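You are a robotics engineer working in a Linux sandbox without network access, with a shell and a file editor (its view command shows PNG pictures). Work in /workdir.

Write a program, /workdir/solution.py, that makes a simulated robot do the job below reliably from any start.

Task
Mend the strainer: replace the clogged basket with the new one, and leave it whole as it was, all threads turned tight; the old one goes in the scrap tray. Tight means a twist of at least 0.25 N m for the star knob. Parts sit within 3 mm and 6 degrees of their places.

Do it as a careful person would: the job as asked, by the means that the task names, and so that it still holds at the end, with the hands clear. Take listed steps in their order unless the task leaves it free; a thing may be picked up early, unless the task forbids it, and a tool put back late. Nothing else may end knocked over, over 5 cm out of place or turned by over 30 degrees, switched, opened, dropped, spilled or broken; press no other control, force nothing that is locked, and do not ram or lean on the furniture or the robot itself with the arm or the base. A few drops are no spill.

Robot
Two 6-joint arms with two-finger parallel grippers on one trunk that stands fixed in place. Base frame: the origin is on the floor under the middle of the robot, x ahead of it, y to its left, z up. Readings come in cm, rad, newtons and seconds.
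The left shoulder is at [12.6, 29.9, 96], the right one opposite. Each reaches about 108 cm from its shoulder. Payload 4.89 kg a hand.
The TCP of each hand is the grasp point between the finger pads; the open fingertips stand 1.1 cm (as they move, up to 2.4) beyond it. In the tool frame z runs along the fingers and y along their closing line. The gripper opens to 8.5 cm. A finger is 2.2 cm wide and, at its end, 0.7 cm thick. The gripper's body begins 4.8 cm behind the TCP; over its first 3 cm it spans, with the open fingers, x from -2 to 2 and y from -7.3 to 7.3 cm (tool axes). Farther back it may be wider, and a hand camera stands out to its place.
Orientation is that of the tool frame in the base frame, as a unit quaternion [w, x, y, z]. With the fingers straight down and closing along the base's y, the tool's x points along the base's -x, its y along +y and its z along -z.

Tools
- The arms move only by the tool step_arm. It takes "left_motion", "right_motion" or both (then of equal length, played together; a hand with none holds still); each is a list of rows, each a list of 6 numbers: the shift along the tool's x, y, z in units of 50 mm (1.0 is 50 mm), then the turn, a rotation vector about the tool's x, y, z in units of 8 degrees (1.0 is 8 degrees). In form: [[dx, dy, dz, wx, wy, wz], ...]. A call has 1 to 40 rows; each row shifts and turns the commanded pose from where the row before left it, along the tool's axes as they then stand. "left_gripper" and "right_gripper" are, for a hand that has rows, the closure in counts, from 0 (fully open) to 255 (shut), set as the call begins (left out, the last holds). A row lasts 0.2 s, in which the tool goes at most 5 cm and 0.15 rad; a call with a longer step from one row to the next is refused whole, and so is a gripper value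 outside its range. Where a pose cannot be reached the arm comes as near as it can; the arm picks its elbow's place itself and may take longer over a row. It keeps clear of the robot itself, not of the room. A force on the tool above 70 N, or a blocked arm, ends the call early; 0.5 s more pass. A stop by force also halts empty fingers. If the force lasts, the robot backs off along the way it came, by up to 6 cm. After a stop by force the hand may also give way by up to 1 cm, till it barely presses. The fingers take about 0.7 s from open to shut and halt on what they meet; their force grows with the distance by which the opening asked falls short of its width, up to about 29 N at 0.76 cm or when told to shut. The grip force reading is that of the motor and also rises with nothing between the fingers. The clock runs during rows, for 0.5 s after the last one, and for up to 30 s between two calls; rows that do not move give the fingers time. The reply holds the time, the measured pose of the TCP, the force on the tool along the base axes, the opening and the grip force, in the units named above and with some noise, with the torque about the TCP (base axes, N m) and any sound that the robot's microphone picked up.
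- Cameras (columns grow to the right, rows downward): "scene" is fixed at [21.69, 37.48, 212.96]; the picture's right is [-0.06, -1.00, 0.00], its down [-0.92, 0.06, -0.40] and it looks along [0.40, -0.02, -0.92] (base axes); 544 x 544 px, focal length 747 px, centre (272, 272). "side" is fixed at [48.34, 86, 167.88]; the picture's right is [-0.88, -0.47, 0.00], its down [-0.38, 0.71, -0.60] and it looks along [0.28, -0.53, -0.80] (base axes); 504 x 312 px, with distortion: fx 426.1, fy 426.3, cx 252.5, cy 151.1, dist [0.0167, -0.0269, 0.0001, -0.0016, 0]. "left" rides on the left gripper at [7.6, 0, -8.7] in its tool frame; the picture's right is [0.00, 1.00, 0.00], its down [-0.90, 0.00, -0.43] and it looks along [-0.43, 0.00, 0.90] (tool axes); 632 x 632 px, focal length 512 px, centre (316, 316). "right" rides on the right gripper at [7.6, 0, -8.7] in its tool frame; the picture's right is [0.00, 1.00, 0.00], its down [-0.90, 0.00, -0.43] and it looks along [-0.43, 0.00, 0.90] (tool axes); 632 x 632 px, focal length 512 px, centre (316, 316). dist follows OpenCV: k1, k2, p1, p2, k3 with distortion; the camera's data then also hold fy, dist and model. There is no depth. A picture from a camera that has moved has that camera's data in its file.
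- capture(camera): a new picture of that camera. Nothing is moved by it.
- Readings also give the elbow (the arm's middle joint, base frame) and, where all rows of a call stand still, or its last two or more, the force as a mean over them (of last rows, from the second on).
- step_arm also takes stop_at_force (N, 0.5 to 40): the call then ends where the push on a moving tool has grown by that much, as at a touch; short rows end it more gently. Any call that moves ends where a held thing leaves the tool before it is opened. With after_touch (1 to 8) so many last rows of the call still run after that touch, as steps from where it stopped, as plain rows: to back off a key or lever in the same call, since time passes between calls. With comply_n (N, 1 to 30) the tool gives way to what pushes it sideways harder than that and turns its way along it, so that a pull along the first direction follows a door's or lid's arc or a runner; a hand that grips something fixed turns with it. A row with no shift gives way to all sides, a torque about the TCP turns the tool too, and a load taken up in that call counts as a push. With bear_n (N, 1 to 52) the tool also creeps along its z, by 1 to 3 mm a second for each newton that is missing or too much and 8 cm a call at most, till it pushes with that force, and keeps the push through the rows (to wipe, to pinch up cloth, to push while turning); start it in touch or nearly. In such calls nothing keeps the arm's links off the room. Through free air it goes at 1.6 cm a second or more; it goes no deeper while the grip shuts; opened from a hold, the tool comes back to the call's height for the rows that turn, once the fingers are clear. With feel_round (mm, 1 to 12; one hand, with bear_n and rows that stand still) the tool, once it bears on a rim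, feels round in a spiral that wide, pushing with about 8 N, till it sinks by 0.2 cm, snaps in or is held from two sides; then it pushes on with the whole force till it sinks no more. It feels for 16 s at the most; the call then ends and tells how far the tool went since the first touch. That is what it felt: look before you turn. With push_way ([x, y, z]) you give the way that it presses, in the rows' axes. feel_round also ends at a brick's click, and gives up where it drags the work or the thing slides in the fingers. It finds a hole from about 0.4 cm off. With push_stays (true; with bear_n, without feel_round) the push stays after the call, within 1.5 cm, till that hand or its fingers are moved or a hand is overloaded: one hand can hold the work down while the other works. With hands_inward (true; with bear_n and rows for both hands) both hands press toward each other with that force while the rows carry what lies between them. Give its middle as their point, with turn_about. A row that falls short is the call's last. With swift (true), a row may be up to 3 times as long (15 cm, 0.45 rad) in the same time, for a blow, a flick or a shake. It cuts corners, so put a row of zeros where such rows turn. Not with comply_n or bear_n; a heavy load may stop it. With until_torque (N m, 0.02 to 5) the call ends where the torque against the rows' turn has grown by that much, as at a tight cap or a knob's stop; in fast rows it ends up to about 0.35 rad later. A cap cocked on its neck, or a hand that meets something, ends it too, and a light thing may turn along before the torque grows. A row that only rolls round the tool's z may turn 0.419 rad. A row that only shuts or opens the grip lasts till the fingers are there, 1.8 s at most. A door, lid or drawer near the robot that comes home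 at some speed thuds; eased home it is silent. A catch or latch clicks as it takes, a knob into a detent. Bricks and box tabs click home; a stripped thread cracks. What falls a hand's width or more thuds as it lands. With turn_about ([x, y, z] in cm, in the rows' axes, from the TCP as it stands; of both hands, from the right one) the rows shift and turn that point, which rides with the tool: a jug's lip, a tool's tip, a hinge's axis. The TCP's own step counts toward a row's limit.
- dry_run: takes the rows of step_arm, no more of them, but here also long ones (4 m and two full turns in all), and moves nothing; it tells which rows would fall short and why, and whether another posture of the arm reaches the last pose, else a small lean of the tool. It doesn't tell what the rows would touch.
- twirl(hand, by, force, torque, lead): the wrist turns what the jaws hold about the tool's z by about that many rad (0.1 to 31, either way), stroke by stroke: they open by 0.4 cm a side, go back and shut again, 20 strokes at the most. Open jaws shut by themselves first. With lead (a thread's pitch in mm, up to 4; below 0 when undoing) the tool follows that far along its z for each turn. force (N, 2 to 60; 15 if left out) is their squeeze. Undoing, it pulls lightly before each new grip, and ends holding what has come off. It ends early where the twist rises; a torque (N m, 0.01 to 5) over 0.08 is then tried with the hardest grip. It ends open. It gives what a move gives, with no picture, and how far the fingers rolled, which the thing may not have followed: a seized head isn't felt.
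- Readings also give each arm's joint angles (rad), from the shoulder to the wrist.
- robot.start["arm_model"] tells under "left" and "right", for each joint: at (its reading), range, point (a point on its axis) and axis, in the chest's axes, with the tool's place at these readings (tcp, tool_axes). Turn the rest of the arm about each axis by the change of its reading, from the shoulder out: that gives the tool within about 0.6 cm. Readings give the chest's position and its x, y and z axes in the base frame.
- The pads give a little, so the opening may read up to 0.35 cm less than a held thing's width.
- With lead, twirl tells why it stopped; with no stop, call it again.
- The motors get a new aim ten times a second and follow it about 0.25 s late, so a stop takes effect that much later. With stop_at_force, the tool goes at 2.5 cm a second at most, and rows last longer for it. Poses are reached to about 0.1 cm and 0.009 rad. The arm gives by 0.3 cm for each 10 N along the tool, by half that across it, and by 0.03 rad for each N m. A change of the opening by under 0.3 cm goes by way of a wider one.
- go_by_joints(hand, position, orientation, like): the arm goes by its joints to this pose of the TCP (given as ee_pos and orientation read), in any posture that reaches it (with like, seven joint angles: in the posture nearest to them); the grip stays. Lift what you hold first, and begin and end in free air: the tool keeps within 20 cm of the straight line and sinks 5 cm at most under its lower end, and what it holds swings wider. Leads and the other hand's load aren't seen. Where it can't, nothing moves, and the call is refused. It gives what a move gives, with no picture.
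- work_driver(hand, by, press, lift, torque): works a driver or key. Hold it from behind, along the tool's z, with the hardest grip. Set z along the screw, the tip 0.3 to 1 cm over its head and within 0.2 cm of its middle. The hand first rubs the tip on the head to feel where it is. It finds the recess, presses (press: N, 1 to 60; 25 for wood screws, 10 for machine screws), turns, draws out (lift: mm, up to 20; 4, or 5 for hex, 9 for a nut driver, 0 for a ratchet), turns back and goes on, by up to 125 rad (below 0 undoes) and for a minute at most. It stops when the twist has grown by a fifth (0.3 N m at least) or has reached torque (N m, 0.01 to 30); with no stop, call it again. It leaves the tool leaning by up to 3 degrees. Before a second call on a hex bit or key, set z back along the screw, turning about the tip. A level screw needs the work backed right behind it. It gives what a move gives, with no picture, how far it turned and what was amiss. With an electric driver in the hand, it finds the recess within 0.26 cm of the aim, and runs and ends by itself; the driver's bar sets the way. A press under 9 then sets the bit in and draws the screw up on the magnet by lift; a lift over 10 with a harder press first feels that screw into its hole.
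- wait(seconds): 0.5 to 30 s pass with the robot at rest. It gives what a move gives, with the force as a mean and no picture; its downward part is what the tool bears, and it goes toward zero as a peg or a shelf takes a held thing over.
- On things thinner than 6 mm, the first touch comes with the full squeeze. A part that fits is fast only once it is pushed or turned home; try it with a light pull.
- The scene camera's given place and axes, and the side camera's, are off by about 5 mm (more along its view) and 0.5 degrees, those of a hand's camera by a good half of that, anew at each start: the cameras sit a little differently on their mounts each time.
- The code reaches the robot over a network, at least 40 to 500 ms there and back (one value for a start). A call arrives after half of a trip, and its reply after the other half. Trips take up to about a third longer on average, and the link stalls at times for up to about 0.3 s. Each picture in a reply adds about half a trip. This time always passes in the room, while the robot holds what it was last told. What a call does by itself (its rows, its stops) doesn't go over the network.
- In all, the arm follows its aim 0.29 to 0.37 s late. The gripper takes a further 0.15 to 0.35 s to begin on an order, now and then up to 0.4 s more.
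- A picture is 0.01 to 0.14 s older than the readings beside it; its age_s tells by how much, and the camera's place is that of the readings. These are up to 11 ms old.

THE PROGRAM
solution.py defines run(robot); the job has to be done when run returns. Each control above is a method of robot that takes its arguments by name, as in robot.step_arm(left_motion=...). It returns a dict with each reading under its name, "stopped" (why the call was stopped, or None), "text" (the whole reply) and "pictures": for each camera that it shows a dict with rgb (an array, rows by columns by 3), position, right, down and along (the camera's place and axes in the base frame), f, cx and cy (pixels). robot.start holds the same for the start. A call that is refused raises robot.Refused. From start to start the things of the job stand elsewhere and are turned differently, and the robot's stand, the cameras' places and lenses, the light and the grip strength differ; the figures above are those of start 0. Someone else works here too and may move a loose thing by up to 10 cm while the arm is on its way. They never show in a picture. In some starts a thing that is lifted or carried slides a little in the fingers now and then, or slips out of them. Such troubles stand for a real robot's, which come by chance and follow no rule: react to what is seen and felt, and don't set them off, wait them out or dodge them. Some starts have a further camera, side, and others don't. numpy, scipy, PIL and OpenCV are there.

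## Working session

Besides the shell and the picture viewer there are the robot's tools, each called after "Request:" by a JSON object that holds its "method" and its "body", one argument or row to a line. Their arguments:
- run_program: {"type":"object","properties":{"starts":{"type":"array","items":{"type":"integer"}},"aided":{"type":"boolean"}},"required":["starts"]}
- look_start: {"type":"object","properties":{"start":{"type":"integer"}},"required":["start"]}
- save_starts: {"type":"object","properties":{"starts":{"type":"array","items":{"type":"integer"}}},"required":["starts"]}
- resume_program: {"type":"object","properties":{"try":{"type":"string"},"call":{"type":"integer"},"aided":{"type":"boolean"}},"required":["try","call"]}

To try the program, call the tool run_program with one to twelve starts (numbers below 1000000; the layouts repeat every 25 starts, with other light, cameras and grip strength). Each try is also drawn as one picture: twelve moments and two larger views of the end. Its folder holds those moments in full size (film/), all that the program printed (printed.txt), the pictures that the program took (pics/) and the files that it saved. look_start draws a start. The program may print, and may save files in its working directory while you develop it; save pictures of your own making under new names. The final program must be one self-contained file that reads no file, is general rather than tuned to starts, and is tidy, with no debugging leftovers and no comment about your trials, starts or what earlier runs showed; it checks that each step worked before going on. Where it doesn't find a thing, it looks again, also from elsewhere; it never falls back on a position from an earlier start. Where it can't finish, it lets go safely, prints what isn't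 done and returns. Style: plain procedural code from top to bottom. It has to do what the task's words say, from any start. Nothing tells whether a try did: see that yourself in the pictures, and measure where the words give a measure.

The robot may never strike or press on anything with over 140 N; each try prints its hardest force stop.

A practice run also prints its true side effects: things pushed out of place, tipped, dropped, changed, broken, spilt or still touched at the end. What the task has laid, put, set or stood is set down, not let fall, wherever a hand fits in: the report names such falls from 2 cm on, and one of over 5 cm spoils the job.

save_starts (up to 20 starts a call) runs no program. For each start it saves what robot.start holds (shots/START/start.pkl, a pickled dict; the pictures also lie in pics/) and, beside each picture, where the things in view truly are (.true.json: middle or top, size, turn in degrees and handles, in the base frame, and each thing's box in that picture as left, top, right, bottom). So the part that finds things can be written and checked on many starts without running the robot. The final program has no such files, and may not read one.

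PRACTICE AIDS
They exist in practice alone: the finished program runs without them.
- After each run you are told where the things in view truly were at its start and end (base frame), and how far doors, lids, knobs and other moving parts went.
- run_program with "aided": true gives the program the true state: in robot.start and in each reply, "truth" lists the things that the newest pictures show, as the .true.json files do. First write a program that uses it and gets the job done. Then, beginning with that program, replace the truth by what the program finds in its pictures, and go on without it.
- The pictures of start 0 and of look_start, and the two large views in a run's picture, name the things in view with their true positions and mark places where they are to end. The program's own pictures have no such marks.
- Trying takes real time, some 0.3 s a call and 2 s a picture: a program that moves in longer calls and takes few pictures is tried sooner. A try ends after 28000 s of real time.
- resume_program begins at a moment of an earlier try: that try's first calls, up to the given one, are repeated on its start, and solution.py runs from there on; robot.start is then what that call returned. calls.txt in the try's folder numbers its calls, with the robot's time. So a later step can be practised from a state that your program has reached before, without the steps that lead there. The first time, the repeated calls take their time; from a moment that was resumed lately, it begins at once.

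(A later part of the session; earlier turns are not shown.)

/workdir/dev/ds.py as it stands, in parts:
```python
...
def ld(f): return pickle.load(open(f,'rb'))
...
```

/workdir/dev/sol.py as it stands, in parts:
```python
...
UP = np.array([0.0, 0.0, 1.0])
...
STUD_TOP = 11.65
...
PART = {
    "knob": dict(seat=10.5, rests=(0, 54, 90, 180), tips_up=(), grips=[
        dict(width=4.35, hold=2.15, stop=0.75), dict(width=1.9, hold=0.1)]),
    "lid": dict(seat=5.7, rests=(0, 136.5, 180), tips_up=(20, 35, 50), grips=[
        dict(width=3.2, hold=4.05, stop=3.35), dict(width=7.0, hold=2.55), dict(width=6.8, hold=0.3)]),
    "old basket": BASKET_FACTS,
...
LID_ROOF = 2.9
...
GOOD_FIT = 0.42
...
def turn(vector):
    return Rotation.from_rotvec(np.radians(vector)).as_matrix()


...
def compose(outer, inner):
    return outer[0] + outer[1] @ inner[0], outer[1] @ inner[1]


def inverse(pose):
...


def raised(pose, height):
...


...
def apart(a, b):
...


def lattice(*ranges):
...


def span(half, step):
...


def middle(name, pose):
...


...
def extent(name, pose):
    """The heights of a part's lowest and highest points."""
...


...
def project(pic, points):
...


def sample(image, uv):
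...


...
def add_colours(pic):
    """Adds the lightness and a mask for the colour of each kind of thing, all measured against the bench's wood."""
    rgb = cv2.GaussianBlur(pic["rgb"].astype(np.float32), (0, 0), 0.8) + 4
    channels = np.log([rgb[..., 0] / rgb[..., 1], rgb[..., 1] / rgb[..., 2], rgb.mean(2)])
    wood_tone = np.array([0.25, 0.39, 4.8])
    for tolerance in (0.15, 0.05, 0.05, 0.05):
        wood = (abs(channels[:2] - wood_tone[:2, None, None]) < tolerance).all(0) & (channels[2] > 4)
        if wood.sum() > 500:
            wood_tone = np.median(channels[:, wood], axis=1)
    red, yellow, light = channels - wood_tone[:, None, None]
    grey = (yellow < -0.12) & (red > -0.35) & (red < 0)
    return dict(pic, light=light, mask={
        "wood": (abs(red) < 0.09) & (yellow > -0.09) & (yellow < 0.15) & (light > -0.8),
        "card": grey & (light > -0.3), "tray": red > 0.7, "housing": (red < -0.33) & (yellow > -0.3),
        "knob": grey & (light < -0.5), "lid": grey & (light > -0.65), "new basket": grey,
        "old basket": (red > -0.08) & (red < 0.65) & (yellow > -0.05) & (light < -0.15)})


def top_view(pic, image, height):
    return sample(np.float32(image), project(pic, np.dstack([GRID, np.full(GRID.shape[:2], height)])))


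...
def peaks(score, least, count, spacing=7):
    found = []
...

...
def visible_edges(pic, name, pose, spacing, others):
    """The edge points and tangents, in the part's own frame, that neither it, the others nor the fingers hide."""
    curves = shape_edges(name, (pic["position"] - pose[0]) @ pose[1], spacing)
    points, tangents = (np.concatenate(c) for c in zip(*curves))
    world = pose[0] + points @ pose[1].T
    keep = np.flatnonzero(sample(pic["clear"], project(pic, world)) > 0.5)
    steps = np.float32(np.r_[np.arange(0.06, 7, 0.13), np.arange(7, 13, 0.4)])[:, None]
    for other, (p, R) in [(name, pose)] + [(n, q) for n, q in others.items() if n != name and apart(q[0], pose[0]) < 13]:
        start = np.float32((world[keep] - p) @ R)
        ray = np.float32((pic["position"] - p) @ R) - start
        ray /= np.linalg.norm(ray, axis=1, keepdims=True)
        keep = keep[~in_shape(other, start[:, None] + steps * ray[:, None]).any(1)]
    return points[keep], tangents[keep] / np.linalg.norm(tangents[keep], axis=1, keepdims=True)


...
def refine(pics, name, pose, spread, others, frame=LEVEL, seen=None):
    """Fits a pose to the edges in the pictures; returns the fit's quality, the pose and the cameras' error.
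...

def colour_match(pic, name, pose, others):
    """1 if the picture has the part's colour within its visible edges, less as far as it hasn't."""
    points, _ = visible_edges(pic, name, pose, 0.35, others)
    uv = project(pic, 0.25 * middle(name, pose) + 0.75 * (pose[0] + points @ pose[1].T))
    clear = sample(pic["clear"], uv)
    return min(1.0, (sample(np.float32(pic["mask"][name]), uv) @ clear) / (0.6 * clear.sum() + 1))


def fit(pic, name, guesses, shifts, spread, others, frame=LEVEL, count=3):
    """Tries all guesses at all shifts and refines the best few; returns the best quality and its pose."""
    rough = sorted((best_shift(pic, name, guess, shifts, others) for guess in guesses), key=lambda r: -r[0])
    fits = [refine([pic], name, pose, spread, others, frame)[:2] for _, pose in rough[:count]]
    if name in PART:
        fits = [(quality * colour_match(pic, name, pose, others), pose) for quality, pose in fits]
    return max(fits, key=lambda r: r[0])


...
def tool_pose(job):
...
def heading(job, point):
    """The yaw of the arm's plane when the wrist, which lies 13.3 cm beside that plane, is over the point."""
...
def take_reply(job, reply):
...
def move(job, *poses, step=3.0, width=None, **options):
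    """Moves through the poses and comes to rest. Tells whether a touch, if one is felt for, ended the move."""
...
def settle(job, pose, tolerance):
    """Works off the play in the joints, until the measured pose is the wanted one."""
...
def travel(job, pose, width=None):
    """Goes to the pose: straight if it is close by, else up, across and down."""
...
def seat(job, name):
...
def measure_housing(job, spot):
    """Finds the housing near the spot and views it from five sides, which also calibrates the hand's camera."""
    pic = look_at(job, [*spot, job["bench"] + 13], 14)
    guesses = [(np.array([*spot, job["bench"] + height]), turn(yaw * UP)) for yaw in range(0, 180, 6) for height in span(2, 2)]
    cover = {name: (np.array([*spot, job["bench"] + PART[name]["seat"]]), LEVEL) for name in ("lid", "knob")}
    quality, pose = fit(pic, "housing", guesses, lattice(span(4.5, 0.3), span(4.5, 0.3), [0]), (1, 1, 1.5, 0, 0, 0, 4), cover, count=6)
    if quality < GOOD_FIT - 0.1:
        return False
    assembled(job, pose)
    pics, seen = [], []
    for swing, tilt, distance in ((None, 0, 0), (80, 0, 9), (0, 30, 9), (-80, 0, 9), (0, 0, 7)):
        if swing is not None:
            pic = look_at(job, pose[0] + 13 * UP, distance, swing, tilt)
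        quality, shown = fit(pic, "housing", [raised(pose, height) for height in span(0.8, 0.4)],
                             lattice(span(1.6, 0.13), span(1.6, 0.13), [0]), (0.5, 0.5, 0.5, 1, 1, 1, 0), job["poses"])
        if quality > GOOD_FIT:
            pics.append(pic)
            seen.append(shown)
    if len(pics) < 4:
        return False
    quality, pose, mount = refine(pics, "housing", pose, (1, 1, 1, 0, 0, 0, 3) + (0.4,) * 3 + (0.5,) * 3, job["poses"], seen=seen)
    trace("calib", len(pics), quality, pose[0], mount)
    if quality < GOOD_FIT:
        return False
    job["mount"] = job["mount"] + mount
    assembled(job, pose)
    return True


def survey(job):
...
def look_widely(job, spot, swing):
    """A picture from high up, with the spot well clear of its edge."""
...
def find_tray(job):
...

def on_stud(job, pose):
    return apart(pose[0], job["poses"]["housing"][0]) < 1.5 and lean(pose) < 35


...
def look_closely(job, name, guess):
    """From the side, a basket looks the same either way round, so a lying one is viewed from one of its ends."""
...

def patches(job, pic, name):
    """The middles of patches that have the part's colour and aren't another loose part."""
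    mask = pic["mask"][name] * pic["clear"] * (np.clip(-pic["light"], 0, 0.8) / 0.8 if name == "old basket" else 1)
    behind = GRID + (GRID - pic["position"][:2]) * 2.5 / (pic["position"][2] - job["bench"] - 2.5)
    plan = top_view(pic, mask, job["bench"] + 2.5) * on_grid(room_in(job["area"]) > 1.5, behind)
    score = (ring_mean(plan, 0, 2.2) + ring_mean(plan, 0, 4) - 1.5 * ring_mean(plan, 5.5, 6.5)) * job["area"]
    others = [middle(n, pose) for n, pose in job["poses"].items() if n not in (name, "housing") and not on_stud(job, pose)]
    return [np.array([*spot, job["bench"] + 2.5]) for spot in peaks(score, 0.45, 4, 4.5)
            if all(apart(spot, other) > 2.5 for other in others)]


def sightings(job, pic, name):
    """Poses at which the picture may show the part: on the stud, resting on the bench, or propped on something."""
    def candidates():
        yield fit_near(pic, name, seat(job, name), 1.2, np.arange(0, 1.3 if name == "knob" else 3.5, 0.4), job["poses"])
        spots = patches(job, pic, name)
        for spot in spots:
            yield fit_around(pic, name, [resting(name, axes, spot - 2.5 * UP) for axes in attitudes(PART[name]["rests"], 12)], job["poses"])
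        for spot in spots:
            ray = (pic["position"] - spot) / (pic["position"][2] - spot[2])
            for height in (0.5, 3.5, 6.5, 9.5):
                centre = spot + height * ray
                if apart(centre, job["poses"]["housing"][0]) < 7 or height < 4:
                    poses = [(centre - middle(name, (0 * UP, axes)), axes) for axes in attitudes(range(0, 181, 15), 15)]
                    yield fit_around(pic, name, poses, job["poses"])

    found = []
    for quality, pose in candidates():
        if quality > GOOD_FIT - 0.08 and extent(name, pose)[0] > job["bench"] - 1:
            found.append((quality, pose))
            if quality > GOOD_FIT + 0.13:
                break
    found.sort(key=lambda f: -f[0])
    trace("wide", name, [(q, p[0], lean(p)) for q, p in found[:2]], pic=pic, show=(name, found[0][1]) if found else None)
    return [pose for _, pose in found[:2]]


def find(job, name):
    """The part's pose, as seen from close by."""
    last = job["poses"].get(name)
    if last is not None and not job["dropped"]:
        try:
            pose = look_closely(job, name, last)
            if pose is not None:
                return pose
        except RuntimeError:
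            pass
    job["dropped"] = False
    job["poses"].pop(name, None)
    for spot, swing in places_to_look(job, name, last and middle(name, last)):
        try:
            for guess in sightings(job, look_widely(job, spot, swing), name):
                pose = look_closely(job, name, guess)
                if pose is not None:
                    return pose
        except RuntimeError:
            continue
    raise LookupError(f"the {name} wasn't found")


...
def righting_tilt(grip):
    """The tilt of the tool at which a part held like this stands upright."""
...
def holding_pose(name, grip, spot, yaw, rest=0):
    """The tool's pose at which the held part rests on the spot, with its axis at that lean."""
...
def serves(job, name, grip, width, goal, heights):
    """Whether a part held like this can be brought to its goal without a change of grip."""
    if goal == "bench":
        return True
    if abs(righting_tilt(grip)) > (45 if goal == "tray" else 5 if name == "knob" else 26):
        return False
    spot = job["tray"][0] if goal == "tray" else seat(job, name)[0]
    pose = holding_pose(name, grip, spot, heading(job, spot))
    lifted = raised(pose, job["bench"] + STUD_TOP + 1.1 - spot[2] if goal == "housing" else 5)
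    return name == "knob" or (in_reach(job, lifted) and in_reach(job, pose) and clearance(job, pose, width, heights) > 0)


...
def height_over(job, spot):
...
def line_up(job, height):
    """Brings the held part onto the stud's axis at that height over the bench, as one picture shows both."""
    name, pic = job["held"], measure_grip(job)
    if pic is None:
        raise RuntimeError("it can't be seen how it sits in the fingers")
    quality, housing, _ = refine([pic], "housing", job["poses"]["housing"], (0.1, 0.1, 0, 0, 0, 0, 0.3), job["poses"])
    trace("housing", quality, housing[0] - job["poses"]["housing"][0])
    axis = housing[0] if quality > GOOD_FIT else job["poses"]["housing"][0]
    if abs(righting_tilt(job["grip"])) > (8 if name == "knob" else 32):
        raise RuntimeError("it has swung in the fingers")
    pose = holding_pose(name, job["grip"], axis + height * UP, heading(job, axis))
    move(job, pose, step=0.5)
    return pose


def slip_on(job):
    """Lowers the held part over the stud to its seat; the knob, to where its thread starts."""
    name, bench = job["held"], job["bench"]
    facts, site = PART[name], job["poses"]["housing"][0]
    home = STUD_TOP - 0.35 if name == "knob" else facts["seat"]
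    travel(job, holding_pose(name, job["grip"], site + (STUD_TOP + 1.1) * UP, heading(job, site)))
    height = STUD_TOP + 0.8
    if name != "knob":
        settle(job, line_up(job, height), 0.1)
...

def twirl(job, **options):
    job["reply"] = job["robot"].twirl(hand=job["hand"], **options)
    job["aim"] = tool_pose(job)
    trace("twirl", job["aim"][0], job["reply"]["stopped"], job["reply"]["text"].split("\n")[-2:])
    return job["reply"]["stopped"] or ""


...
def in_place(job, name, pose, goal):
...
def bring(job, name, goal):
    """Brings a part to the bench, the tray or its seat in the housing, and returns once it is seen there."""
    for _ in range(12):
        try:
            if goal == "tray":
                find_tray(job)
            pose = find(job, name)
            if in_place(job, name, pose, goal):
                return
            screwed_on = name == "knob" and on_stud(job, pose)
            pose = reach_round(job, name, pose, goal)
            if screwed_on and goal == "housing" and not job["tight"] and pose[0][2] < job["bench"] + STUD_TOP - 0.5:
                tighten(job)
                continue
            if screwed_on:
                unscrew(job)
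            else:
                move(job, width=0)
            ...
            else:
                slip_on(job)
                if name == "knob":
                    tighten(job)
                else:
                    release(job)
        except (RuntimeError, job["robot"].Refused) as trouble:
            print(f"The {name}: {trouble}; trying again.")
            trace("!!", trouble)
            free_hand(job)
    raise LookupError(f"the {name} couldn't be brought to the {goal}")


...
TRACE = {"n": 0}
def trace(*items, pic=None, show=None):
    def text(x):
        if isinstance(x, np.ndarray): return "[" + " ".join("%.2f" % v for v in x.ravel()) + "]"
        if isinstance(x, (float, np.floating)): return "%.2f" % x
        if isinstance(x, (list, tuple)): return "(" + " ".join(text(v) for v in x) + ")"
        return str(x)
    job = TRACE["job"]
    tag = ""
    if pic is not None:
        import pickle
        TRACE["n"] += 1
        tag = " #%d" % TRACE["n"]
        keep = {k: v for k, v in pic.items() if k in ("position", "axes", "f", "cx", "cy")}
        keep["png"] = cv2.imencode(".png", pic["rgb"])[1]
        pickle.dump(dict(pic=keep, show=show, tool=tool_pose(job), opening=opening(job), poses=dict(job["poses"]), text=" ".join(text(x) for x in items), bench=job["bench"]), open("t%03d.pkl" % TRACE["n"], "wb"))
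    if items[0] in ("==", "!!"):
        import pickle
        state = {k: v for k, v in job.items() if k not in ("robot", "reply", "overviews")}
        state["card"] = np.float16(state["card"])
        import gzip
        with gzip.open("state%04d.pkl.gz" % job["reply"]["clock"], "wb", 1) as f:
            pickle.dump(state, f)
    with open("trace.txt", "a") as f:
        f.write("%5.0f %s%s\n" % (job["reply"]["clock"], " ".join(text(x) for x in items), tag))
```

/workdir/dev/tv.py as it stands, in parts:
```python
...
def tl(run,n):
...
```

```bash
cd /workdir/dev; cat > ed.py <<'EOF'
def rep(s,a,b):
    assert s.count(a)==1,(s.count(a),a)
    return s.replace(a,b)
def between(s,a,b,new):
    i=s.index(a); j=s.index(b,i); return s[:i]+new+s[j:]
EOF
python - <<'EOF'
from ed import *
s=open('part1.py').read()
s=between(s,'''    grey = (yellow < -0.12)''','def top_view','''    grey = np.clip(-yellow / 0.12, 0, 1) * (red > -0.35) * (red < 0.1)
    brown = (yellow > 0) & (red > -0.08) & (red < 0.65)
    return dict(pic, light=light, mask={
        "wood": (abs(red) < 0.09) & (yellow > -0.09) & (yellow < 0.15) & (light > -0.8),
        "card": (grey == 1) & (light > -0.3),
        "tray": red > 0.7,
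        "housing": (red < -0.33) & (yellow > -0.3),
        "knob": (grey == 1) * np.clip(-light / 0.6, 0.25, 1),
        "lid": (grey == 1) * np.clip(1.6 + light, 0.25, 1),
        "new basket": grey,
        "old basket": brown * np.clip(-light / 0.8, 0.25, 1)})


''')
s=between(s,'def colour_match','def fit(pic','''def plausibility(pic, name, pose, others):
    """1 if most of the part is in view and the picture has its colour there, less as far as that isn't so."""
    points, _ = visible_edges(pic, name, pose, 0.35, others)
    whole, _ = visible_edges(dict(pic, clear=None), name, pose, 0.35, {})
    uv = project(pic, 0.25 * middle(name, pose) + 0.75 * (pose[0] + points @ pose[1].T))
    clear = sample(pic["clear"], uv)
    colour = sample(np.float32(pic["mask"][name] > 0.2), uv) @ clear / (clear.sum() + 1)
    return min(1, colour / 0.55) * min(1, len(points) / len(whole) / 0.55)


''')
s=rep(s,'quality * colour_match(','quality * plausibility(')
s=rep(s,'''    keep = np.flatnonzero(sample(pic["clear"], project(pic, world)) > 0.5)
''','''    keep = np.arange(len(world)) if pic["clear"] is None else np.flatnonzero(sample(pic["clear"], project(pic, world)) > 0.5)
''')
open('part1.py','w').write(s)

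s=open('part2.py').read()
s=rep(s,'''    mask = pic["mask"][name] * pic["clear"] * (np.clip(-pic["light"], 0, 0.8) / 0.8 if name == "old basket" else 1)
''','')
s=rep(s,'''top_view(pic, mask, job["bench"] + 2.5)''','''top_view(pic, pic["mask"][name] * pic["clear"], job["bench"] + 2.5)''')
s=between(s,'''    others = [middle(n, pose) for n, pose in job["poses"].items() if n not in (name, "housing")''','def sightings','''    others = [(middle(n, pose), 4.2 if n == "lid" else 2.5) for n, pose in job["poses"].items()
              if n not in (name, "housing") and not on_stud(job, pose)]
    return [np.array([*spot, job["bench"] + 2.5]) for spot in peaks(score, 0.35, 6, 4.5)
            if all(apart(spot, other) > radius for other, radius in others)][:3]


''')
# housing tracking
s=rep(s,'''def on_stud(job, pose):''','''def follow_housing(job, pic, reach, swing=0):
    """The housing stands loose: notes where the picture shows it, and tells whether it does."""
    old = job["poses"]["housing"]
    guesses = [(old[0], turn(yaw * UP) @ old[1]) for yaw in span(swing, 6)]
    step = 0.1 if reach < 2 else 0.25
    shifts = lattice(span(reach, step), span(reach, step), [0])
    quality, new = fit(pic, "housing", guesses, shifts, (0.3, 0.3, 0, 0, 0, 0, 3), job["poses"])
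    trace("housing", quality, new[0] - old[0])
    if quality > GOOD_FIT:
        inside = [name for name, pose in job["poses"].items() if on_stud(job, pose) and name != job["held"]]
        job["poses"].update({name: compose(new, compose(inverse(old), job["poses"][name])) for name in inside})
    return quality > GOOD_FIT


def find_housing(job):
    for swing in (0, 80, -80):
        pic = look_widely(job, job["poses"]["housing"][0], swing)
        if follow_housing(job, pic, 1) or follow_housing(job, pic, 12, 42):
            return
    raise LookupError("the housing is no longer to be seen")


def on_stud(job, pose):''')
s=rep(s,'''    if quality < GOOD_FIT:
        return None
    job["poses"][name] = pose
    return pose
''','''    if quality < GOOD_FIT:
        return None
    if on_stud(job, pose):
        follow_housing(job, pic, 1)
    job["poses"][name] = pose
    return pose
''')
s=between(s,'''    quality, housing, _ = refine([pic], "housing"''','''    if abs(righting_tilt(job["grip"])) > (8''','''    if not follow_housing(job, pic, 1):
        raise RuntimeError("the housing isn't to be seen below it")
    axis = job["poses"]["housing"][0]
''')
s=between(s,'def find(job, name):','''    job["poses"].pop(name, None)''','''def find(job, name, fallen):
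    """The part's pose, as seen from close by."""
    last = job["poses"].get(name)
    if last is not None and not fallen:
        try:
            pose = look_closely(job, name, last)
            if pose is not None:
                return pose
        except RuntimeError:
            pass
    if last is not None and apart(last[0], job["poses"]["housing"][0]) < 12:
        find_housing(job)
''')
s=rep(s,'''            pose = find(job, name)
            if in_place(job, name, pose, goal):
                return
''','''            fallen, job["dropped"] = job["dropped"], False
            if attempt and goal == "housing":
                find_housing(job)
            pose = find(job, name, fallen)
            if in_place(job, name, pose, goal) and (goal == "bench" or not fallen):
                return
''')
s=rep(s,'''    for _ in range(12):
        try:
            if goal == "tray":
                find_tray(job)
            fallen, job["dropped"] = job["dropped"], False
            if attempt and goal == "housing":
                find_housing(job)
''','''    setback = False
    for _ in range(14):
        try:
            if goal == "tray":
                find_tray(job)
            if goal == "housing" and setback:
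                find_housing(job)
            fallen, job["dropped"], setback = job["dropped"], False, False
''')
s=rep(s,'''            trace("!!", trouble)
''','''            trace("!!", trouble)
            setback = True
''')
s=between(s,'''    if abs(righting_tilt(grip)) > (45 if''','''    lifted = raised(pose''','''    tilt = righting_tilt(grip)
    rest = -90 * np.sign(tilt) if goal == "tray" and abs(tilt) > 45 else 0
    if abs(tilt + rest) > (45 if goal == "tray" else 5 if name == "knob" else 26):
        return False
    spot = job["tray"][0] if goal == "tray" else seat(job, name)[0]
    pose = holding_pose(name, grip, spot, heading(job, spot), rest)
''')
s=between(s,'def slip_on','def twirl','''def push(job, rows, **options):
    take_reply(job, job["robot"].step_arm(**{job["hand"] + "_motion": rows}, **options))
    job["aim"] = tool_pose(job)


def start_thread(job):
    """Presses the knob on the stud through part of a turn; a light pull then tells whether the thread holds it."""
    foot, axes = job["grip"]
    push(job, [[0.0] * 6] * 4 + [[0, 0, 0, *(-0.95 * axes[:, 2])]] * 17, bear_n=5, turn_about=foot.tolist())
    trace("started", tool_pose(job)[0], job["reply"][job["hand"] + "_force"])
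    holds = move(job, raised(job["aim"], 0.9), step=0.1, stop_at_force=8)
    trace("pulled", holds, height_over(job, job["bench"] * UP))
    return holds and height_over(job, job["bench"] * UP) < STUD_TOP - 0.1


def slip_on(job):
    """Lowers the held part over the stud to its seat; the knob, until its thread holds."""
    name, site = job["held"], job["poses"]["housing"][0]
    home = STUD_TOP - 0.35 if name == "knob" else PART[name]["seat"]
    travel(job, holding_pose(name, job["grip"], site + (STUD_TOP + 1.1) * UP, heading(job, site)))
    height = STUD_TOP + 0.8
    if name != "knob":
        settle(job, line_up(job, height), 0.1)
        height = STUD_TOP - LID_ROOF + 0.6 if name == "lid" else home + 1.5
        if move(job, raised(job["aim"], height - STUD_TOP - 0.8), step=0.5, stop_at_force=5):
            move(job, raised(job["aim"], 0.8), step=0.5)
            height = height_over(job, site)
    for attempt in range(4):
        pose = line_up(job, height)
        settle(job, pose, 0.05)
        trace("lined", tool_pose(job)[0] - pose[0])
        move(job, raised(pose, home - 0.6 - height), step=0.2, stop_at_force=5)
        trace("touch", height_over(job, site) - home, tool_pose(job)[0] - pose[0], job["reply"][job["hand"] + "_force"])
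        if height_over(job, site) > home + 0.2 and attempt:
            push(job, [[0.0] * 6], bear_n=8, feel_round=3, push_way=(job["aim"][1].T @ -UP).tolist())
            trace("felt", height_over(job, site) - home, job["reply"]["text"][-200:])
        if start_thread(job) if name == "knob" else height_over(job, site) < home + 0.2:
            return
        height = STUD_TOP + 0.8 if name == "knob" else height_over(job, site) + 0.7
        move(job, raised(job["aim"], height - height_over(job, site)), step=0.3, stop_at_force=20)
    raise RuntimeError("it doesn't go down to its seat")


''')
open('part2.py','w').write(s)
EOF
cat part1.py part2.py trace.py > sol.py
python ts.py 010_start8 19:n 010_start1 29:o 29:n 29:k 011_start3009 34:k 011_start3015 14:o 23:n 52:n 60:n 62:n 25:n 34:n
cat > col3.py <<'EOF'
from tv import *
res={}
for f in sorted(glob.glob('../runs/011_*/t*.pkl')):
    run=f.split('/')[2]; i=int(f[-7:-4]); d0=ld(f)
    if not d0['show'] or d0['text'].startswith('wide'): continue
    d=tl(run,i); n,pose=d['show']; p=plausibility(d['pic'],n,pose,d['poses'])
    if p<0.98: print(run,i,d['text'][:22],'%.2f'%p)
    if 'basket' in n and p>0.98: res.setdefault(n,[]).append(plausibility(d['pic'],'old basket' if n[0]=='n' else 'new basket',pose,{k:v for k,v in d['poses'].items() if k!=n}))
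print({k:np.percentile(v,[50,90,100]).round(2) for k,v in res.items()})
EOF
python col3.py
```

```text
010_start8 19:n 8s [[82.8, 17.5], [82.0, 5.8], [96.0, 19.2]] [(np.float64(0.44), [83.7, 16.2, 76.7], 90), (np.float64(0.41), [79.3, 15.7, 79.8], 91)]
010_start1 29:o 1s [[82.0, 57.8], [85.8, 60.2], [78.2, 55.2]] [(np.float64(0.62), [80.9, 57.1, 74.2], 1)]
010_start1 29:n 2s [[66.5, 43.0], [81.8, 31.0], [73.5, 56.5]] [(np.float64(0.61), [65.9, 42.8, 80.8], 163), (np.float64(0.51), [66.0, 42.8, 81.0], 177)]
010_start1 29:k 10s [[81.8, 31.0], [66.5, 43.2]] [(np.float64(0.36), [75.9, 34.3, 84.7], 33), (np.float64(0.36), [65.2, 42.9, 80.0], 102)]
011_start3009 34:k 1s [[68.5, -57.2], [106.5, -59.2], [109.0, -55.2]] [(np.float64(0.75), [70.1, -56.2, 74.7], 53)]
011_start3015 14:o 0s [[80.5, 25.0]] [(np.float64(0.73), [78.5, 25.2, 75.5], 0)]
011_start3015 23:n 1s [[96.2, 2.2], [121.8, -9.5], [91.8, 2.5]] [(np.float64(0.73), [94.6, 2.6, 73.8], 0)]
011_start3015 52:n 9s [[73.0, 24.2], [66.2, 10.5], [73.2, 14.5]] [(np.float64(0.51), [68.6, 15.3, 81.0], 153), (np.float64(0.42), [68.8, 12.7, 76.7], 28)]
011_start3015 60:n 8s [[72.5, 22.2], [71.8, 26.8], [70.0, 18.5]] [(np.float64(0.37), [66.1, 24.8, 82.4], 76), (np.float64(0.37), [66.4, 25.2, 79.3], 76)]
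011_start3015 62:n 7s [[73.0, 48.8], [72.0, 24.8], [72.5, 16.8]] [(np.float64(0.41), [66.5, 45.4, 77.1], 50)]
011_start3015 25:n 1s [[96.2, 2.2], [121.8, -9.5], [117.2, -8.8]] [(np.float64(0.72), [94.6, 2.6, 73.7], 1)]
011_start3015 34:n 1s [[97.0, 4.8], [93.5, 1.8]] [(np.float64(0.68), [94.6, 2.7, 73.9], 0)]
011_start3002 29 near knob 0.03 [73.95  0.19
011_start3002 30 near knob 0.08 [73.90  0.51
011_start3004 29 near knob 0.00 [69.04  0.00
011_start3004 30 near knob 0.00 [69.40  0.00
011_start3015 21 near new basket 0.09 [ 0.53
011_start3015 22 near new basket 0.00 [ 0.07
011_start3015 53 near new basket 0.04 [ 0.35
011_start3015 61 near new basket 0.11 [ 0.82
{'old basket': array([0.03, 0.13, 0.25]), 'new basket': array([0.02, 0.17, 0.43])}
```

```bash
cd /workdir/dev; python - <<'EOF'
from ed import *
s=open('part2.py').read()
s=between(s,'''    others = [(middle(n, pose), 4.2 if''','def sightings','''    return [np.array([*spot, job["bench"] + 2.5]) for spot in peaks(score, 0.35, 6, 4.5) if not on_another(job, name, spot)][:3]


''')
s=rep(s,'''def patches(job''','''def on_another(job, name, spot):
    loose = [(n, pose) for n, pose in job["poses"].items() if n not in (name, "housing") and not on_stud(job, pose)]
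    return any(apart(spot, middle(n, pose)) < (4.2 if n == "lid" else 2.5) for n, pose in loose)


def patches(job''')
s=rep(s,'''        if quality > GOOD_FIT - 0.08 and extent(name, pose)[0] > job["bench"] - 1:
''','''        possible = extent(name, pose)[0] > job["bench"] - 1 and not on_another(job, name, middle(name, pose))
        if quality > GOOD_FIT - 0.08 and possible:
''')
open('part2.py','w').write(s)
EOF
cat > dropper.py <<'EOF'


TRUE_NAME = {'knob': 'star knob', 'lid': 'strainer lid', 'old basket': 'clogged basket', 'new basket': 'basket'}


class Dropper:
    """Practice only: lets go of carried parts on purpose."""
    def __init__(s, robot):
        s.robot, s.count, s.done, s.last = robot, None, {}, None
        s.rng = np.random.default_rng(int(robot.start["pictures"]["scene"]["rgb"].sum()) if "pictures" in robot.start and "scene" in robot.start["pictures"] else 1)
        s.active = True

    def __getattr__(s, k):
        return getattr(s.robot, k)

    def capture(s, **kw):
        r = s.robot.capture(**kw)
        for t in r.get("truth", []):
            if s.last and t["name"] == TRUE_NAME[s.last]:
                key = tuple(np.round(t["centre"], 0)) + (t["tilt"] // 5,)
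                if key != getattr(s, "key", None):
                    s.key = key
                    trace("      TRUE", s.last, t["centre"], "tilt", t["tilt"])
        return r

    def step_arm(s, **kw):
        job = TRACE["job"]
        key = job["hand"] + "_motion"
        rows = kw[key]
        name = job["held"]
        if name:
            s.last = name
        step = TRACE.get("step")
        if s.active and name and step not in s.done and "bear_n" not in kw and "stop_at_force" not in kw:
            R = job["aim"][1]
            flat = [i for i, r in enumerate(rows) if np.hypot(*(R @ np.array(r[:3]))[:2]) > 0.15]
            if len(flat) >= 4:
                s.done[step] = True
                if s.rng.random() < 0.75:
                    cut = max(1, flat[int(len(flat) * s.rng.random() ** 0.7)])
                    s.robot.step_arm(**{key: rows[:cut]})
                    r = s.robot.step_arm(**{key: rows[cut:cut + 3] or [[0.0] * 6], job["hand"] + "_gripper": 0})
                    r["stopped"] = "DROPPED ON PURPOSE: the held thing left the tool"
                    return r
        return s.robot.step_arm(**kw)


plain_run = run


def run(robot):
    plain_run(Dropper(robot))
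EOF
sed -i 's/    if items\[0\] in ("==", "!!"):/    if items[0] == "==":\n        TRACE["step"] = items\n    if items[0] in ("==", "!!"):/' trace.py
cat part1.py part2.py trace.py > sol.py; cat sol.py dropper.py > ../solution.py; python -c "import ast;ast.parse(open('../solution.py').read())"; python -m pyflakes sol.py 2>&1 | head
```

```text
python3.13: No module named pyflakes
```

Request:
{"method": "run_program", "body": {
  "starts": [4001,4003,4005,4007,4008,4009,4010,4012,4013,4015,4016,4021],
  "aided": true
}}

```text
start 4001: the program ran to its end; ended at 596 s after 127 calls; force stops 0; side effects: ps knob on the floor; picture: runs/016_start4001/film.png
truly, at the start (base frame, cm): strainer housing middle [80.2, 33.0, 79.8], turned -166.0 degrees; basket middle [80.1, 11.7, 77.4], turned -55.0 degrees; strainer lid middle [80.2, 33.0, 82.1], turned -166.0 degrees; star knob middle [80.2, 33.0, 86.0], turned -166.0 degrees; scrap top [80.4, 57.0, 74.4], turned -92.0 degrees; scrap tray middle [80.4, 57.0, 76.0], turned -92.0 degrees
truly, at the end (base frame, cm): strainer housing middle [80.2, 33.0, 79.8], turned -166.0 degrees; basket middle [80.1, 11.7, 77.4], turned -55.0 degrees; strainer lid middle [80.2, 33.0, 82.1], turned -166.0 degrees; star knob middle [2.6, 91.3, 1.6], turned -23.0 degrees; scrap top [80.4, 57.0, 74.4], turned -92.0 degrees
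The knob: it slipped out of the fingers; trying again.
Stopped: the knob wasn't found. Not done: knob to the bench, lid to the bench, old basket to the tray, new basket to the housing, lid to the housing, knob to the housing, old basket to the tray.

start 4003: the program ran to its end; ended at 573 s after 135 calls; force stops 0; side effects: ps knob on the floor; picture: runs/016_start4003/film.png
truly, at the start (base frame, cm): strainer housing middle [80.3, 27.9, 79.8], turned -65.0 degrees; basket middle [81.9, 6.8, 77.4], turned -22.0 degrees; strainer lid middle [80.3, 27.9, 82.1], turned -65.0 degrees; star knob middle [80.3, 27.9, 86.0], turned -65.0 degrees; scrap top [76.4, 53.9, 74.4], turned -54.0 degrees
truly, at the end (base frame, cm): strainer housing middle [80.3, 27.9, 79.8], turned -65.0 degrees; basket middle [81.9, 6.8, 77.4], turned -22.0 degrees; strainer lid middle [80.3, 27.9, 82.1], turned -65.0 degrees; star knob middle [17.8, -11.0, 6.2], turned 137.0 degrees; scrap top [76.4, 53.9, 74.4], turned -54.0 degrees
The knob: it slipped out of the fingers; trying again.
Stopped: the knob wasn't found. Not done: knob to the bench, lid to the bench, old basket to the tray, new basket to the housing, lid to the housing, knob to the housing, old basket to the tray.

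start 4005: the program ran to its end; ended at 573 s after 200 calls; force stops 0; side effects: none; picture: runs/016_start4005/film.png
truly, at the start (base frame, cm): strainer housing middle [86.7, 26.1, 79.8], turned -165.0 degrees; basket middle [71.4, 5.0, 77.4], turned -141.0 degrees; strainer lid middle [86.7, 26.1, 82.1], turned -165.0 degrees; star knob middle [86.7, 26.1, 86.0], turned -165.0 degrees; scrap top [73.1, 49.7, 74.4], turned -99.0 degrees
truly, at the end (base frame, cm): strainer housing middle [86.7, 26.1, 79.8], turned -165.0 degrees; basket middle [98.7, 21.8, 76.6], turned -56.0 degrees; strainer lid middle [78.9, 16.2, 76.4], turned -168.0 degrees; star knob middle [73.3, 23.0, 75.4], turned -64.0 degrees; clogged basket middle [73.2, 49.6, 77.8], turned -146.0 degrees; scrap top [73.1, 49.7, 74.4], turned -99.0 degrees
The knob: it slipped out of the fingers; trying again.
The lid: it slipped out of the fingers; trying again.
The new basket: it slipped out of the fingers; trying again.
The new basket: it slipped out of the fingers; trying again.
The new basket: the hand can't get round it; trying again.
The new basket: the hand can't get round it; trying again.
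The new basket: the hand can't get round it; trying again.
The new basket: the hand can't get round it; trying again.
The new basket: the hand can't get round it; trying again.
The new basket: the hand can't get round it; trying again.
The new basket: the hand can't get round it; trying again.
The new basket: the hand can't get round it; trying again.
The new basket: the hand can't get round it; trying again.
The new basket: the hand can't get round it; trying again.
The new basket: the hand can't get round it; trying again.
The new basket: the hand can't get round it; trying again.
Stopped: the new basket couldn't be brought to the housing. Not done: new basket to the housing, lid to the housing, knob to the housing, old basket to the tray.

start 4007: the program ran to its end; ended at 724 s after 261 calls; force stops 0; side effects: none; picture: runs/016_start4007/film.png
truly, at the start (base frame, cm): strainer housing middle [84.7, 16.7, 79.8], turned -149.0 degrees; basket middle [84.6, -10.9, 77.4], turned -132.0 degrees; strainer lid middle [84.7, 16.7, 82.1], turned -149.0 degrees; star knob middle [84.7, 16.7, 86.0], turned -149.0 degrees; scrap top [88.0, 38.6, 74.4], turned -64.0 degrees
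truly, at the end (base frame, cm): strainer housing middle [84.7, 16.7, 79.8], turned -148.0 degrees; basket middle [70.8, 35.4, 77.4], turned -84.0 degrees; strainer lid middle [68.2, 2.9, 76.4], turned -162.0 degrees; star knob middle [72.5, 22.2, 75.4], turned 134.0 degrees; clogged basket middle [87.8, 38.6, 77.8], turned -78.0 degrees; scrap top [87.9, 38.7, 74.4], turned -64.0 degrees
The knob: it slipped out of the fingers; trying again.
The lid: it slipped out of the fingers; trying again.
The old basket: it slipped out of the fingers; trying again.
The old basket: the fingers didn't close on it; trying again.
The new basket: it slipped out of the fingers; trying again.
The new basket: it slipped out of the fingers; trying again.
The new basket: it has moved; trying again.
The new basket: it has moved; trying again.
The new basket: it has moved; trying again.
The new basket: it has moved; trying again.
The new basket: it has moved; trying again.
The new basket: it has moved; trying again.
The new basket: it has moved; trying again.
The new basket: it has moved; trying again.
The new basket: it has moved; trying again.
The new basket: it has moved; trying again.
The new basket: it has moved; trying again.
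Stopped: the new basket couldn't be brought to the housing. Not done: new basket to the housing, lid to the housing, knob to the housing, old basket to the tray.

start 4008: the program ran to its end; ended at 532 s after 128 calls; force stops 0; side effects: ps knob on the floor; picture: runs/016_start4008/film.png
truly, at the start (base frame, cm): strainer housing middle [92.6, 19.3, 79.8], turned -53.0 degrees; basket middle [75.8, -0.7, 77.4], turned 143.0 degrees; strainer lid middle [92.6, 19.3, 82.1], turned -53.0 degrees; star knob middle [92.6, 19.3, 86.0], turned -53.0 degrees; scrap top [92.0, 50.1, 74.4], turned -77.0 degrees
truly, at the end (base frame, cm): strainer housing middle [92.6, 19.3, 79.8], turned -53.0 degrees; basket middle [75.8, -0.7, 77.4], turned 143.0 degrees; strainer lid middle [92.6, 19.3, 82.1], turned -54.0 degrees; scrap top [92.0, 50.1, 74.4], turned -77.0 degrees
The knob: it slipped out of the fingers; trying again.
Stopped: the knob wasn't found. Not done: knob to the bench, lid to the bench, old basket to the tray, new basket to the housing, lid to the housing, knob to the housing, old basket to the tray.

start 4009: the program ran to its end; ended at 788 s after 228 calls; force stops 0; side effects: none; picture: runs/016_start4009/film.png
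truly, at the start (base frame, cm): strainer housing middle [80.1, -31.0, 79.8], turned -157.0 degrees; basket middle [63.4, -36.1, 77.4], turned -106.0 degrees; strainer lid middle [80.1, -31.0, 82.1], turned -157.0 degrees; star knob middle [80.1, -31.0, 86.0], turned -157.0 degrees; scrap top [94.3, -14.4, 74.4], turned -169.0 degrees
truly, at the end (base frame, cm): strainer housing middle [80.1, -31.0, 79.8], turned -157.0 degrees; basket middle [62.8, -37.6, 77.4], turned -103.0 degrees; strainer lid middle [76.9, -17.5, 76.4], turned -145.0 degrees; star knob middle [72.3, -48.7, 75.4], turned 119.0 degrees; clogged basket middle [59.4, -48.6, 76.7], turned 155.0 degrees; scrap top [94.5, -14.3, 74.4], turned -169.0 degrees
The knob: it slipped out of the fingers; trying again.
The old basket: it slipped out of the fingers; trying again.
The old basket: the fingers met something; trying again.
The old basket: the fingers met something; trying again.
The old basket: the fingers met something; trying again.
The old basket: the fingers met something; trying again.
The old basket: the fingers met something; trying again.
The old basket: the fingers met something; trying again.
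The old basket: the fingers met something; trying again.
The old basket: the fingers met something; trying again.
The old basket: the fingers met something; trying again.
The old basket: the fingers met something; trying again.
The old basket: the fingers met something; trying again.
The old basket: the fingers met something; trying again.
Stopped: the old basket couldn't be brought to the tray. Not done: old basket to the tray, new basket to the housing, lid to the housing, knob to the housing, old basket to the tray.

start 4010: the program ran to its end; ended at 536 s after 150 calls; force stops 0; side effects: ps basket old was dropped, not set down; picture: runs/016_start4010/film.png
truly, at the start (base frame, cm): strainer housing middle [88.8, 22.7, 79.8], turned -107.0 degrees; basket middle [84.3, 5.1, 77.4], turned 53.0 degrees; strainer lid middle [88.8, 22.7, 82.1], turned -107.0 degrees; star knob middle [88.8, 22.7, 86.0], turned -107.0 degrees; scrap top [74.4, 51.9, 74.4], turned -97.0 degrees
truly, at the end (base frame, cm): strainer housing middle [88.8, 22.7, 79.8], turned -107.0 degrees; basket middle [77.5, -9.6, 76.7], turned -23.0 degrees; strainer lid middle [74.5, 25.2, 76.8], turned 147.0 degrees; star knob middle [68.1, 33.2, 75.4], turned -77.0 degrees; clogged basket middle [74.8, 52.1, 77.8], turned -80.0 degrees; scrap top [74.4, 51.9, 74.4], turned -97.0 degrees
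The lid: it slipped out of the fingers; trying again.
The old basket: it slipped out of the fingers; trying again.
The new basket: it slipped out of the fingers; trying again.
The new basket: the fingers didn't close on it; trying again.
Stopped: the housing is no longer to be seen. Not done: new basket to the housing, lid to the housing, knob to the housing, old basket to the tray.

start 4012: the program ran to its end; ended at 584 s after 124 calls; force stops 0; side effects: ps lid on the floor; picture: runs/016_start4012/film.png
truly, at the start (base frame, cm): strainer housing middle [84.8, -22.1, 79.8], turned -129.0 degrees; basket middle [69.1, -27.9, 77.4], turned 59.0 degrees; strainer lid middle [84.8, -22.1, 82.1], turned -129.0 degrees; star knob middle [84.8, -22.1, 86.0], turned -129.0 degrees; scrap top [98.3, -4.9, 74.4], turned -114.0 degrees
truly, at the end (base frame, cm): strainer housing middle [84.8, -22.1, 79.8], turned -129.0 degrees; basket middle [69.1, -27.9, 77.4], turned 59.0 degrees; star knob middle [78.3, -42.0, 75.4], turned -134.0 degrees; clogged basket middle [84.8, -22.1, 78.7], turned -129.0 degrees; scrap top [98.3, -4.9, 74.4], turned -114.0 degrees
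The knob: it slipped out of the fingers; trying again.
The lid: it slipped out of the fingers; trying again.
Stopped: the lid wasn't found. Not done: lid to the bench, old basket to the tray, new basket to the housing, lid to the housing, knob to the housing, old basket to the tray.

start 4013: the program ran to its end; ended at 929 s after 358 calls; force stops 0; side effects: none; picture: runs/016_start4013/film.png
truly, at the start (base frame, cm): strainer housing middle [86.9, 24.3, 79.8], turned -89.0 degrees; basket middle [77.6, -0.7, 77.4], turned -96.0 degrees; strainer lid middle [86.9, 24.3, 82.1], turned -89.0 degrees; star knob middle [86.9, 24.3, 86.0], turned -89.0 degrees; scrap top [83.0, 45.2, 74.4], turned -107.0 degrees; scrap tray middle [83.0, 45.2, 76.0], turned -107.0 degrees
truly, at the end (base frame, cm): strainer housing middle [86.9, 24.3, 79.8], turned -89.0 degrees; basket middle [87.0, 24.4, 78.7], turned -153.0 degrees; strainer lid middle [72.6, 18.7, 76.4], turned -78.0 degrees; star knob middle [72.5, 29.9, 75.4], turned -91.0 degrees; clogged basket middle [83.1, 45.1, 77.8], turned -121.0 degrees; scrap top [83.0, 45.2, 74.4], turned -107.0 degrees
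The lid: it slipped out of the fingers; trying again.
The old basket: it slipped out of the fingers; trying again.
The new basket: it slipped out of the fingers; trying again.
The new basket: it slipped out of the fingers; trying again.
The lid: the fingers didn't close on it; trying again.
The lid: it has moved; trying again.
The lid: the fingers didn't close on it; trying again.
The lid: the fingers didn't close on it; trying again.
The lid: it has moved; trying again.
The lid: the fingers didn't close on it; trying again.
The lid: it has moved; trying again.
The lid: the fingers didn't close on it; trying again.
The lid: the fingers didn't close on it; trying again.
The lid: it has moved; trying again.
The lid: it has moved; trying again.
The lid: it has moved; trying again.
The lid: the fingers didn't close on it; trying again.
The lid: the fingers didn't close on it; trying again.
Stopped: the lid couldn't be brought to the housing. Not done: lid to the housing, knob to the housing, old basket to the tray.

start 4015: the program ran to its end; ended at 928 s after 250 calls; force stops 0; side effects: ps basket on the floor; picture: runs/016_start4015/film.png
truly, at the start (base frame, cm): strainer housing middle [78.4, 25.2, 79.8], turned -79.0 degrees; basket middle [97.5, -1.8, 77.4], turned 4.0 degrees; strainer lid middle [78.4, 25.2, 82.1], turned -79.0 degrees; star knob middle [78.4, 25.2, 86.0], turned -79.0 degrees; scrap top [80.2, 50.5, 74.4], turned -81.0 degrees; scrap tray middle [80.2, 50.5, 76.0], turned -81.0 degrees
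truly, at the end (base frame, cm): strainer housing middle [78.4, 25.2, 79.8], turned -79.0 degrees; strainer lid middle [76.4, -3.9, 76.4], turned 79.0 degrees; star knob middle [78.3, 10.7, 75.6], turned -82.0 degrees; clogged basket middle [80.4, 50.8, 77.8], turned -58.0 degrees; scrap top [80.2, 50.7, 74.4], turned -81.0 degrees
The knob: it slipped out of the fingers; trying again.
The lid: it slipped out of the fingers; trying again.
The old basket: it slipped out of the fingers; trying again.
The old basket: it slipped out of the fingers; trying again.
The new basket: it slipped out of the fingers; trying again.
Stopped: the new basket wasn't found. Not done: new basket to the housing, lid to the housing, knob to the housing, old basket to the tray.

start 4016: the program ran to its end; ended at 516 s after 113 calls; force stops 0; side effects: ps lid on the floor; picture: runs/016_start4016/film.png
truly, at the start (base frame, cm): strainer housing middle [80.7, 25.3, 79.8], turned -147.0 degrees; basket middle [83.3, -9.6, 77.4], turned 111.0 degrees; strainer lid middle [80.7, 25.3, 82.1], turned -147.0 degrees; star knob middle [80.7, 25.3, 86.0], turned -147.0 degrees; scrap top [78.1, 47.3, 74.4], turned -78.0 degrees; scrap tray middle [78.1, 47.3, 76.0], turned -78.0 degrees
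truly, at the end (base frame, cm): strainer housing middle [80.7, 25.3, 79.8], turned -147.0 degrees; basket middle [83.3, -9.6, 77.4], turned 111.0 degrees; strainer lid middle [-11.4, 47.2, 2.4], turned -146.0 degrees; star knob middle [72.3, 8.2, 75.4], turned -160.0 degrees; clogged basket middle [80.7, 25.3, 78.7], turned -147.0 degrees; scrap top [78.1, 47.3, 74.4], turned -78.0 degrees
The lid: it slipped out of the fingers; trying again.
Stopped: the lid wasn't found. Not done: lid to the bench, old basket to the tray, new basket to the housing, lid to the housing, knob to the housing, old basket to the tray.

start 4021: the program ran to its end; ended at 794 s after 309 calls; force stops 0; side effects: ps basket old was dropped, not set down; picture: runs/016_start4021/film.png
truly, at the start (base frame, cm): strainer housing middle [87.0, 32.4, 79.8], turned -83.0 degrees; basket middle [80.5, -0.2, 77.4], turned 67.0 degrees; strainer lid middle [87.0, 32.4, 82.1], turned -83.0 degrees; star knob middle [87.0, 32.4, 86.0], turned -83.0 degrees; scrap top [76.4, 55.7, 74.4], turned -77.0 degrees; scrap tray middle [76.4, 55.7, 76.0], turned -77.0 degrees
truly, at the end (base frame, cm): 
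The lid: it slipped out of the fingers; trying again.
The old basket: it slipped out of the fingers; trying again.
The new basket: it has moved; trying again.
The new basket: it slipped out of the fingers; trying again.
The lid: it slipped out of the fingers; trying again.
The lid: it has moved; trying again.
The lid: it has moved; trying again.
The lid: it has moved; trying again.
The lid: it has moved; trying again.
The lid: it has moved; trying again.
The lid: it has moved; trying again.
The lid: it has moved; trying again.
The lid: it has moved; trying again.
The lid: the fingers didn't close on it; trying again.
The lid: it has moved; trying again.
The lid: the fingers didn't close on it; trying again.
The lid: it has moved; trying again.
The lid: it has moved; trying again.
Stopped: the lid couldn't be brought to the housing. Not done: lid to the housing, knob to the housing, old basket to the tray.
```

```bash
cd /workdir; ls; ls dev; ls runs | tail -30; wc -l dev/part1.py dev/part2.py
```

```text
dev
pics
runs
shots
solution.py
start0
aided.py
base.py
coarse.py
col.py
col2.py
col3.py
d8.py
dropper.py
ds.py
ed.py
geo.py
io_.py
part1.py
part1_v1.py
part2.py
part2_v1.py
sheet.py
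sol.py
trace.py
ts.py
tst.py
tst2.py
tst3.py
tv.py
vis.py
010_start1
010_start8
011_start3000
011_start3002
011_start3004
011_start3006
011_start3009
011_start3012
011_start3015
011_start3017
011_start3018
011_start3020
011_start3023
011_start3024
012_start3009
013_start3009
014_start3012
015_start3009
016_start4001
016_start4003
016_start4005
016_start4007
016_start4008
016_start4009
016_start4010
016_start4012
016_start4013
016_start4015
016_start4016
016_start4021
  422 dev/part1.py
  853 dev/part2.py
 1275 total
```

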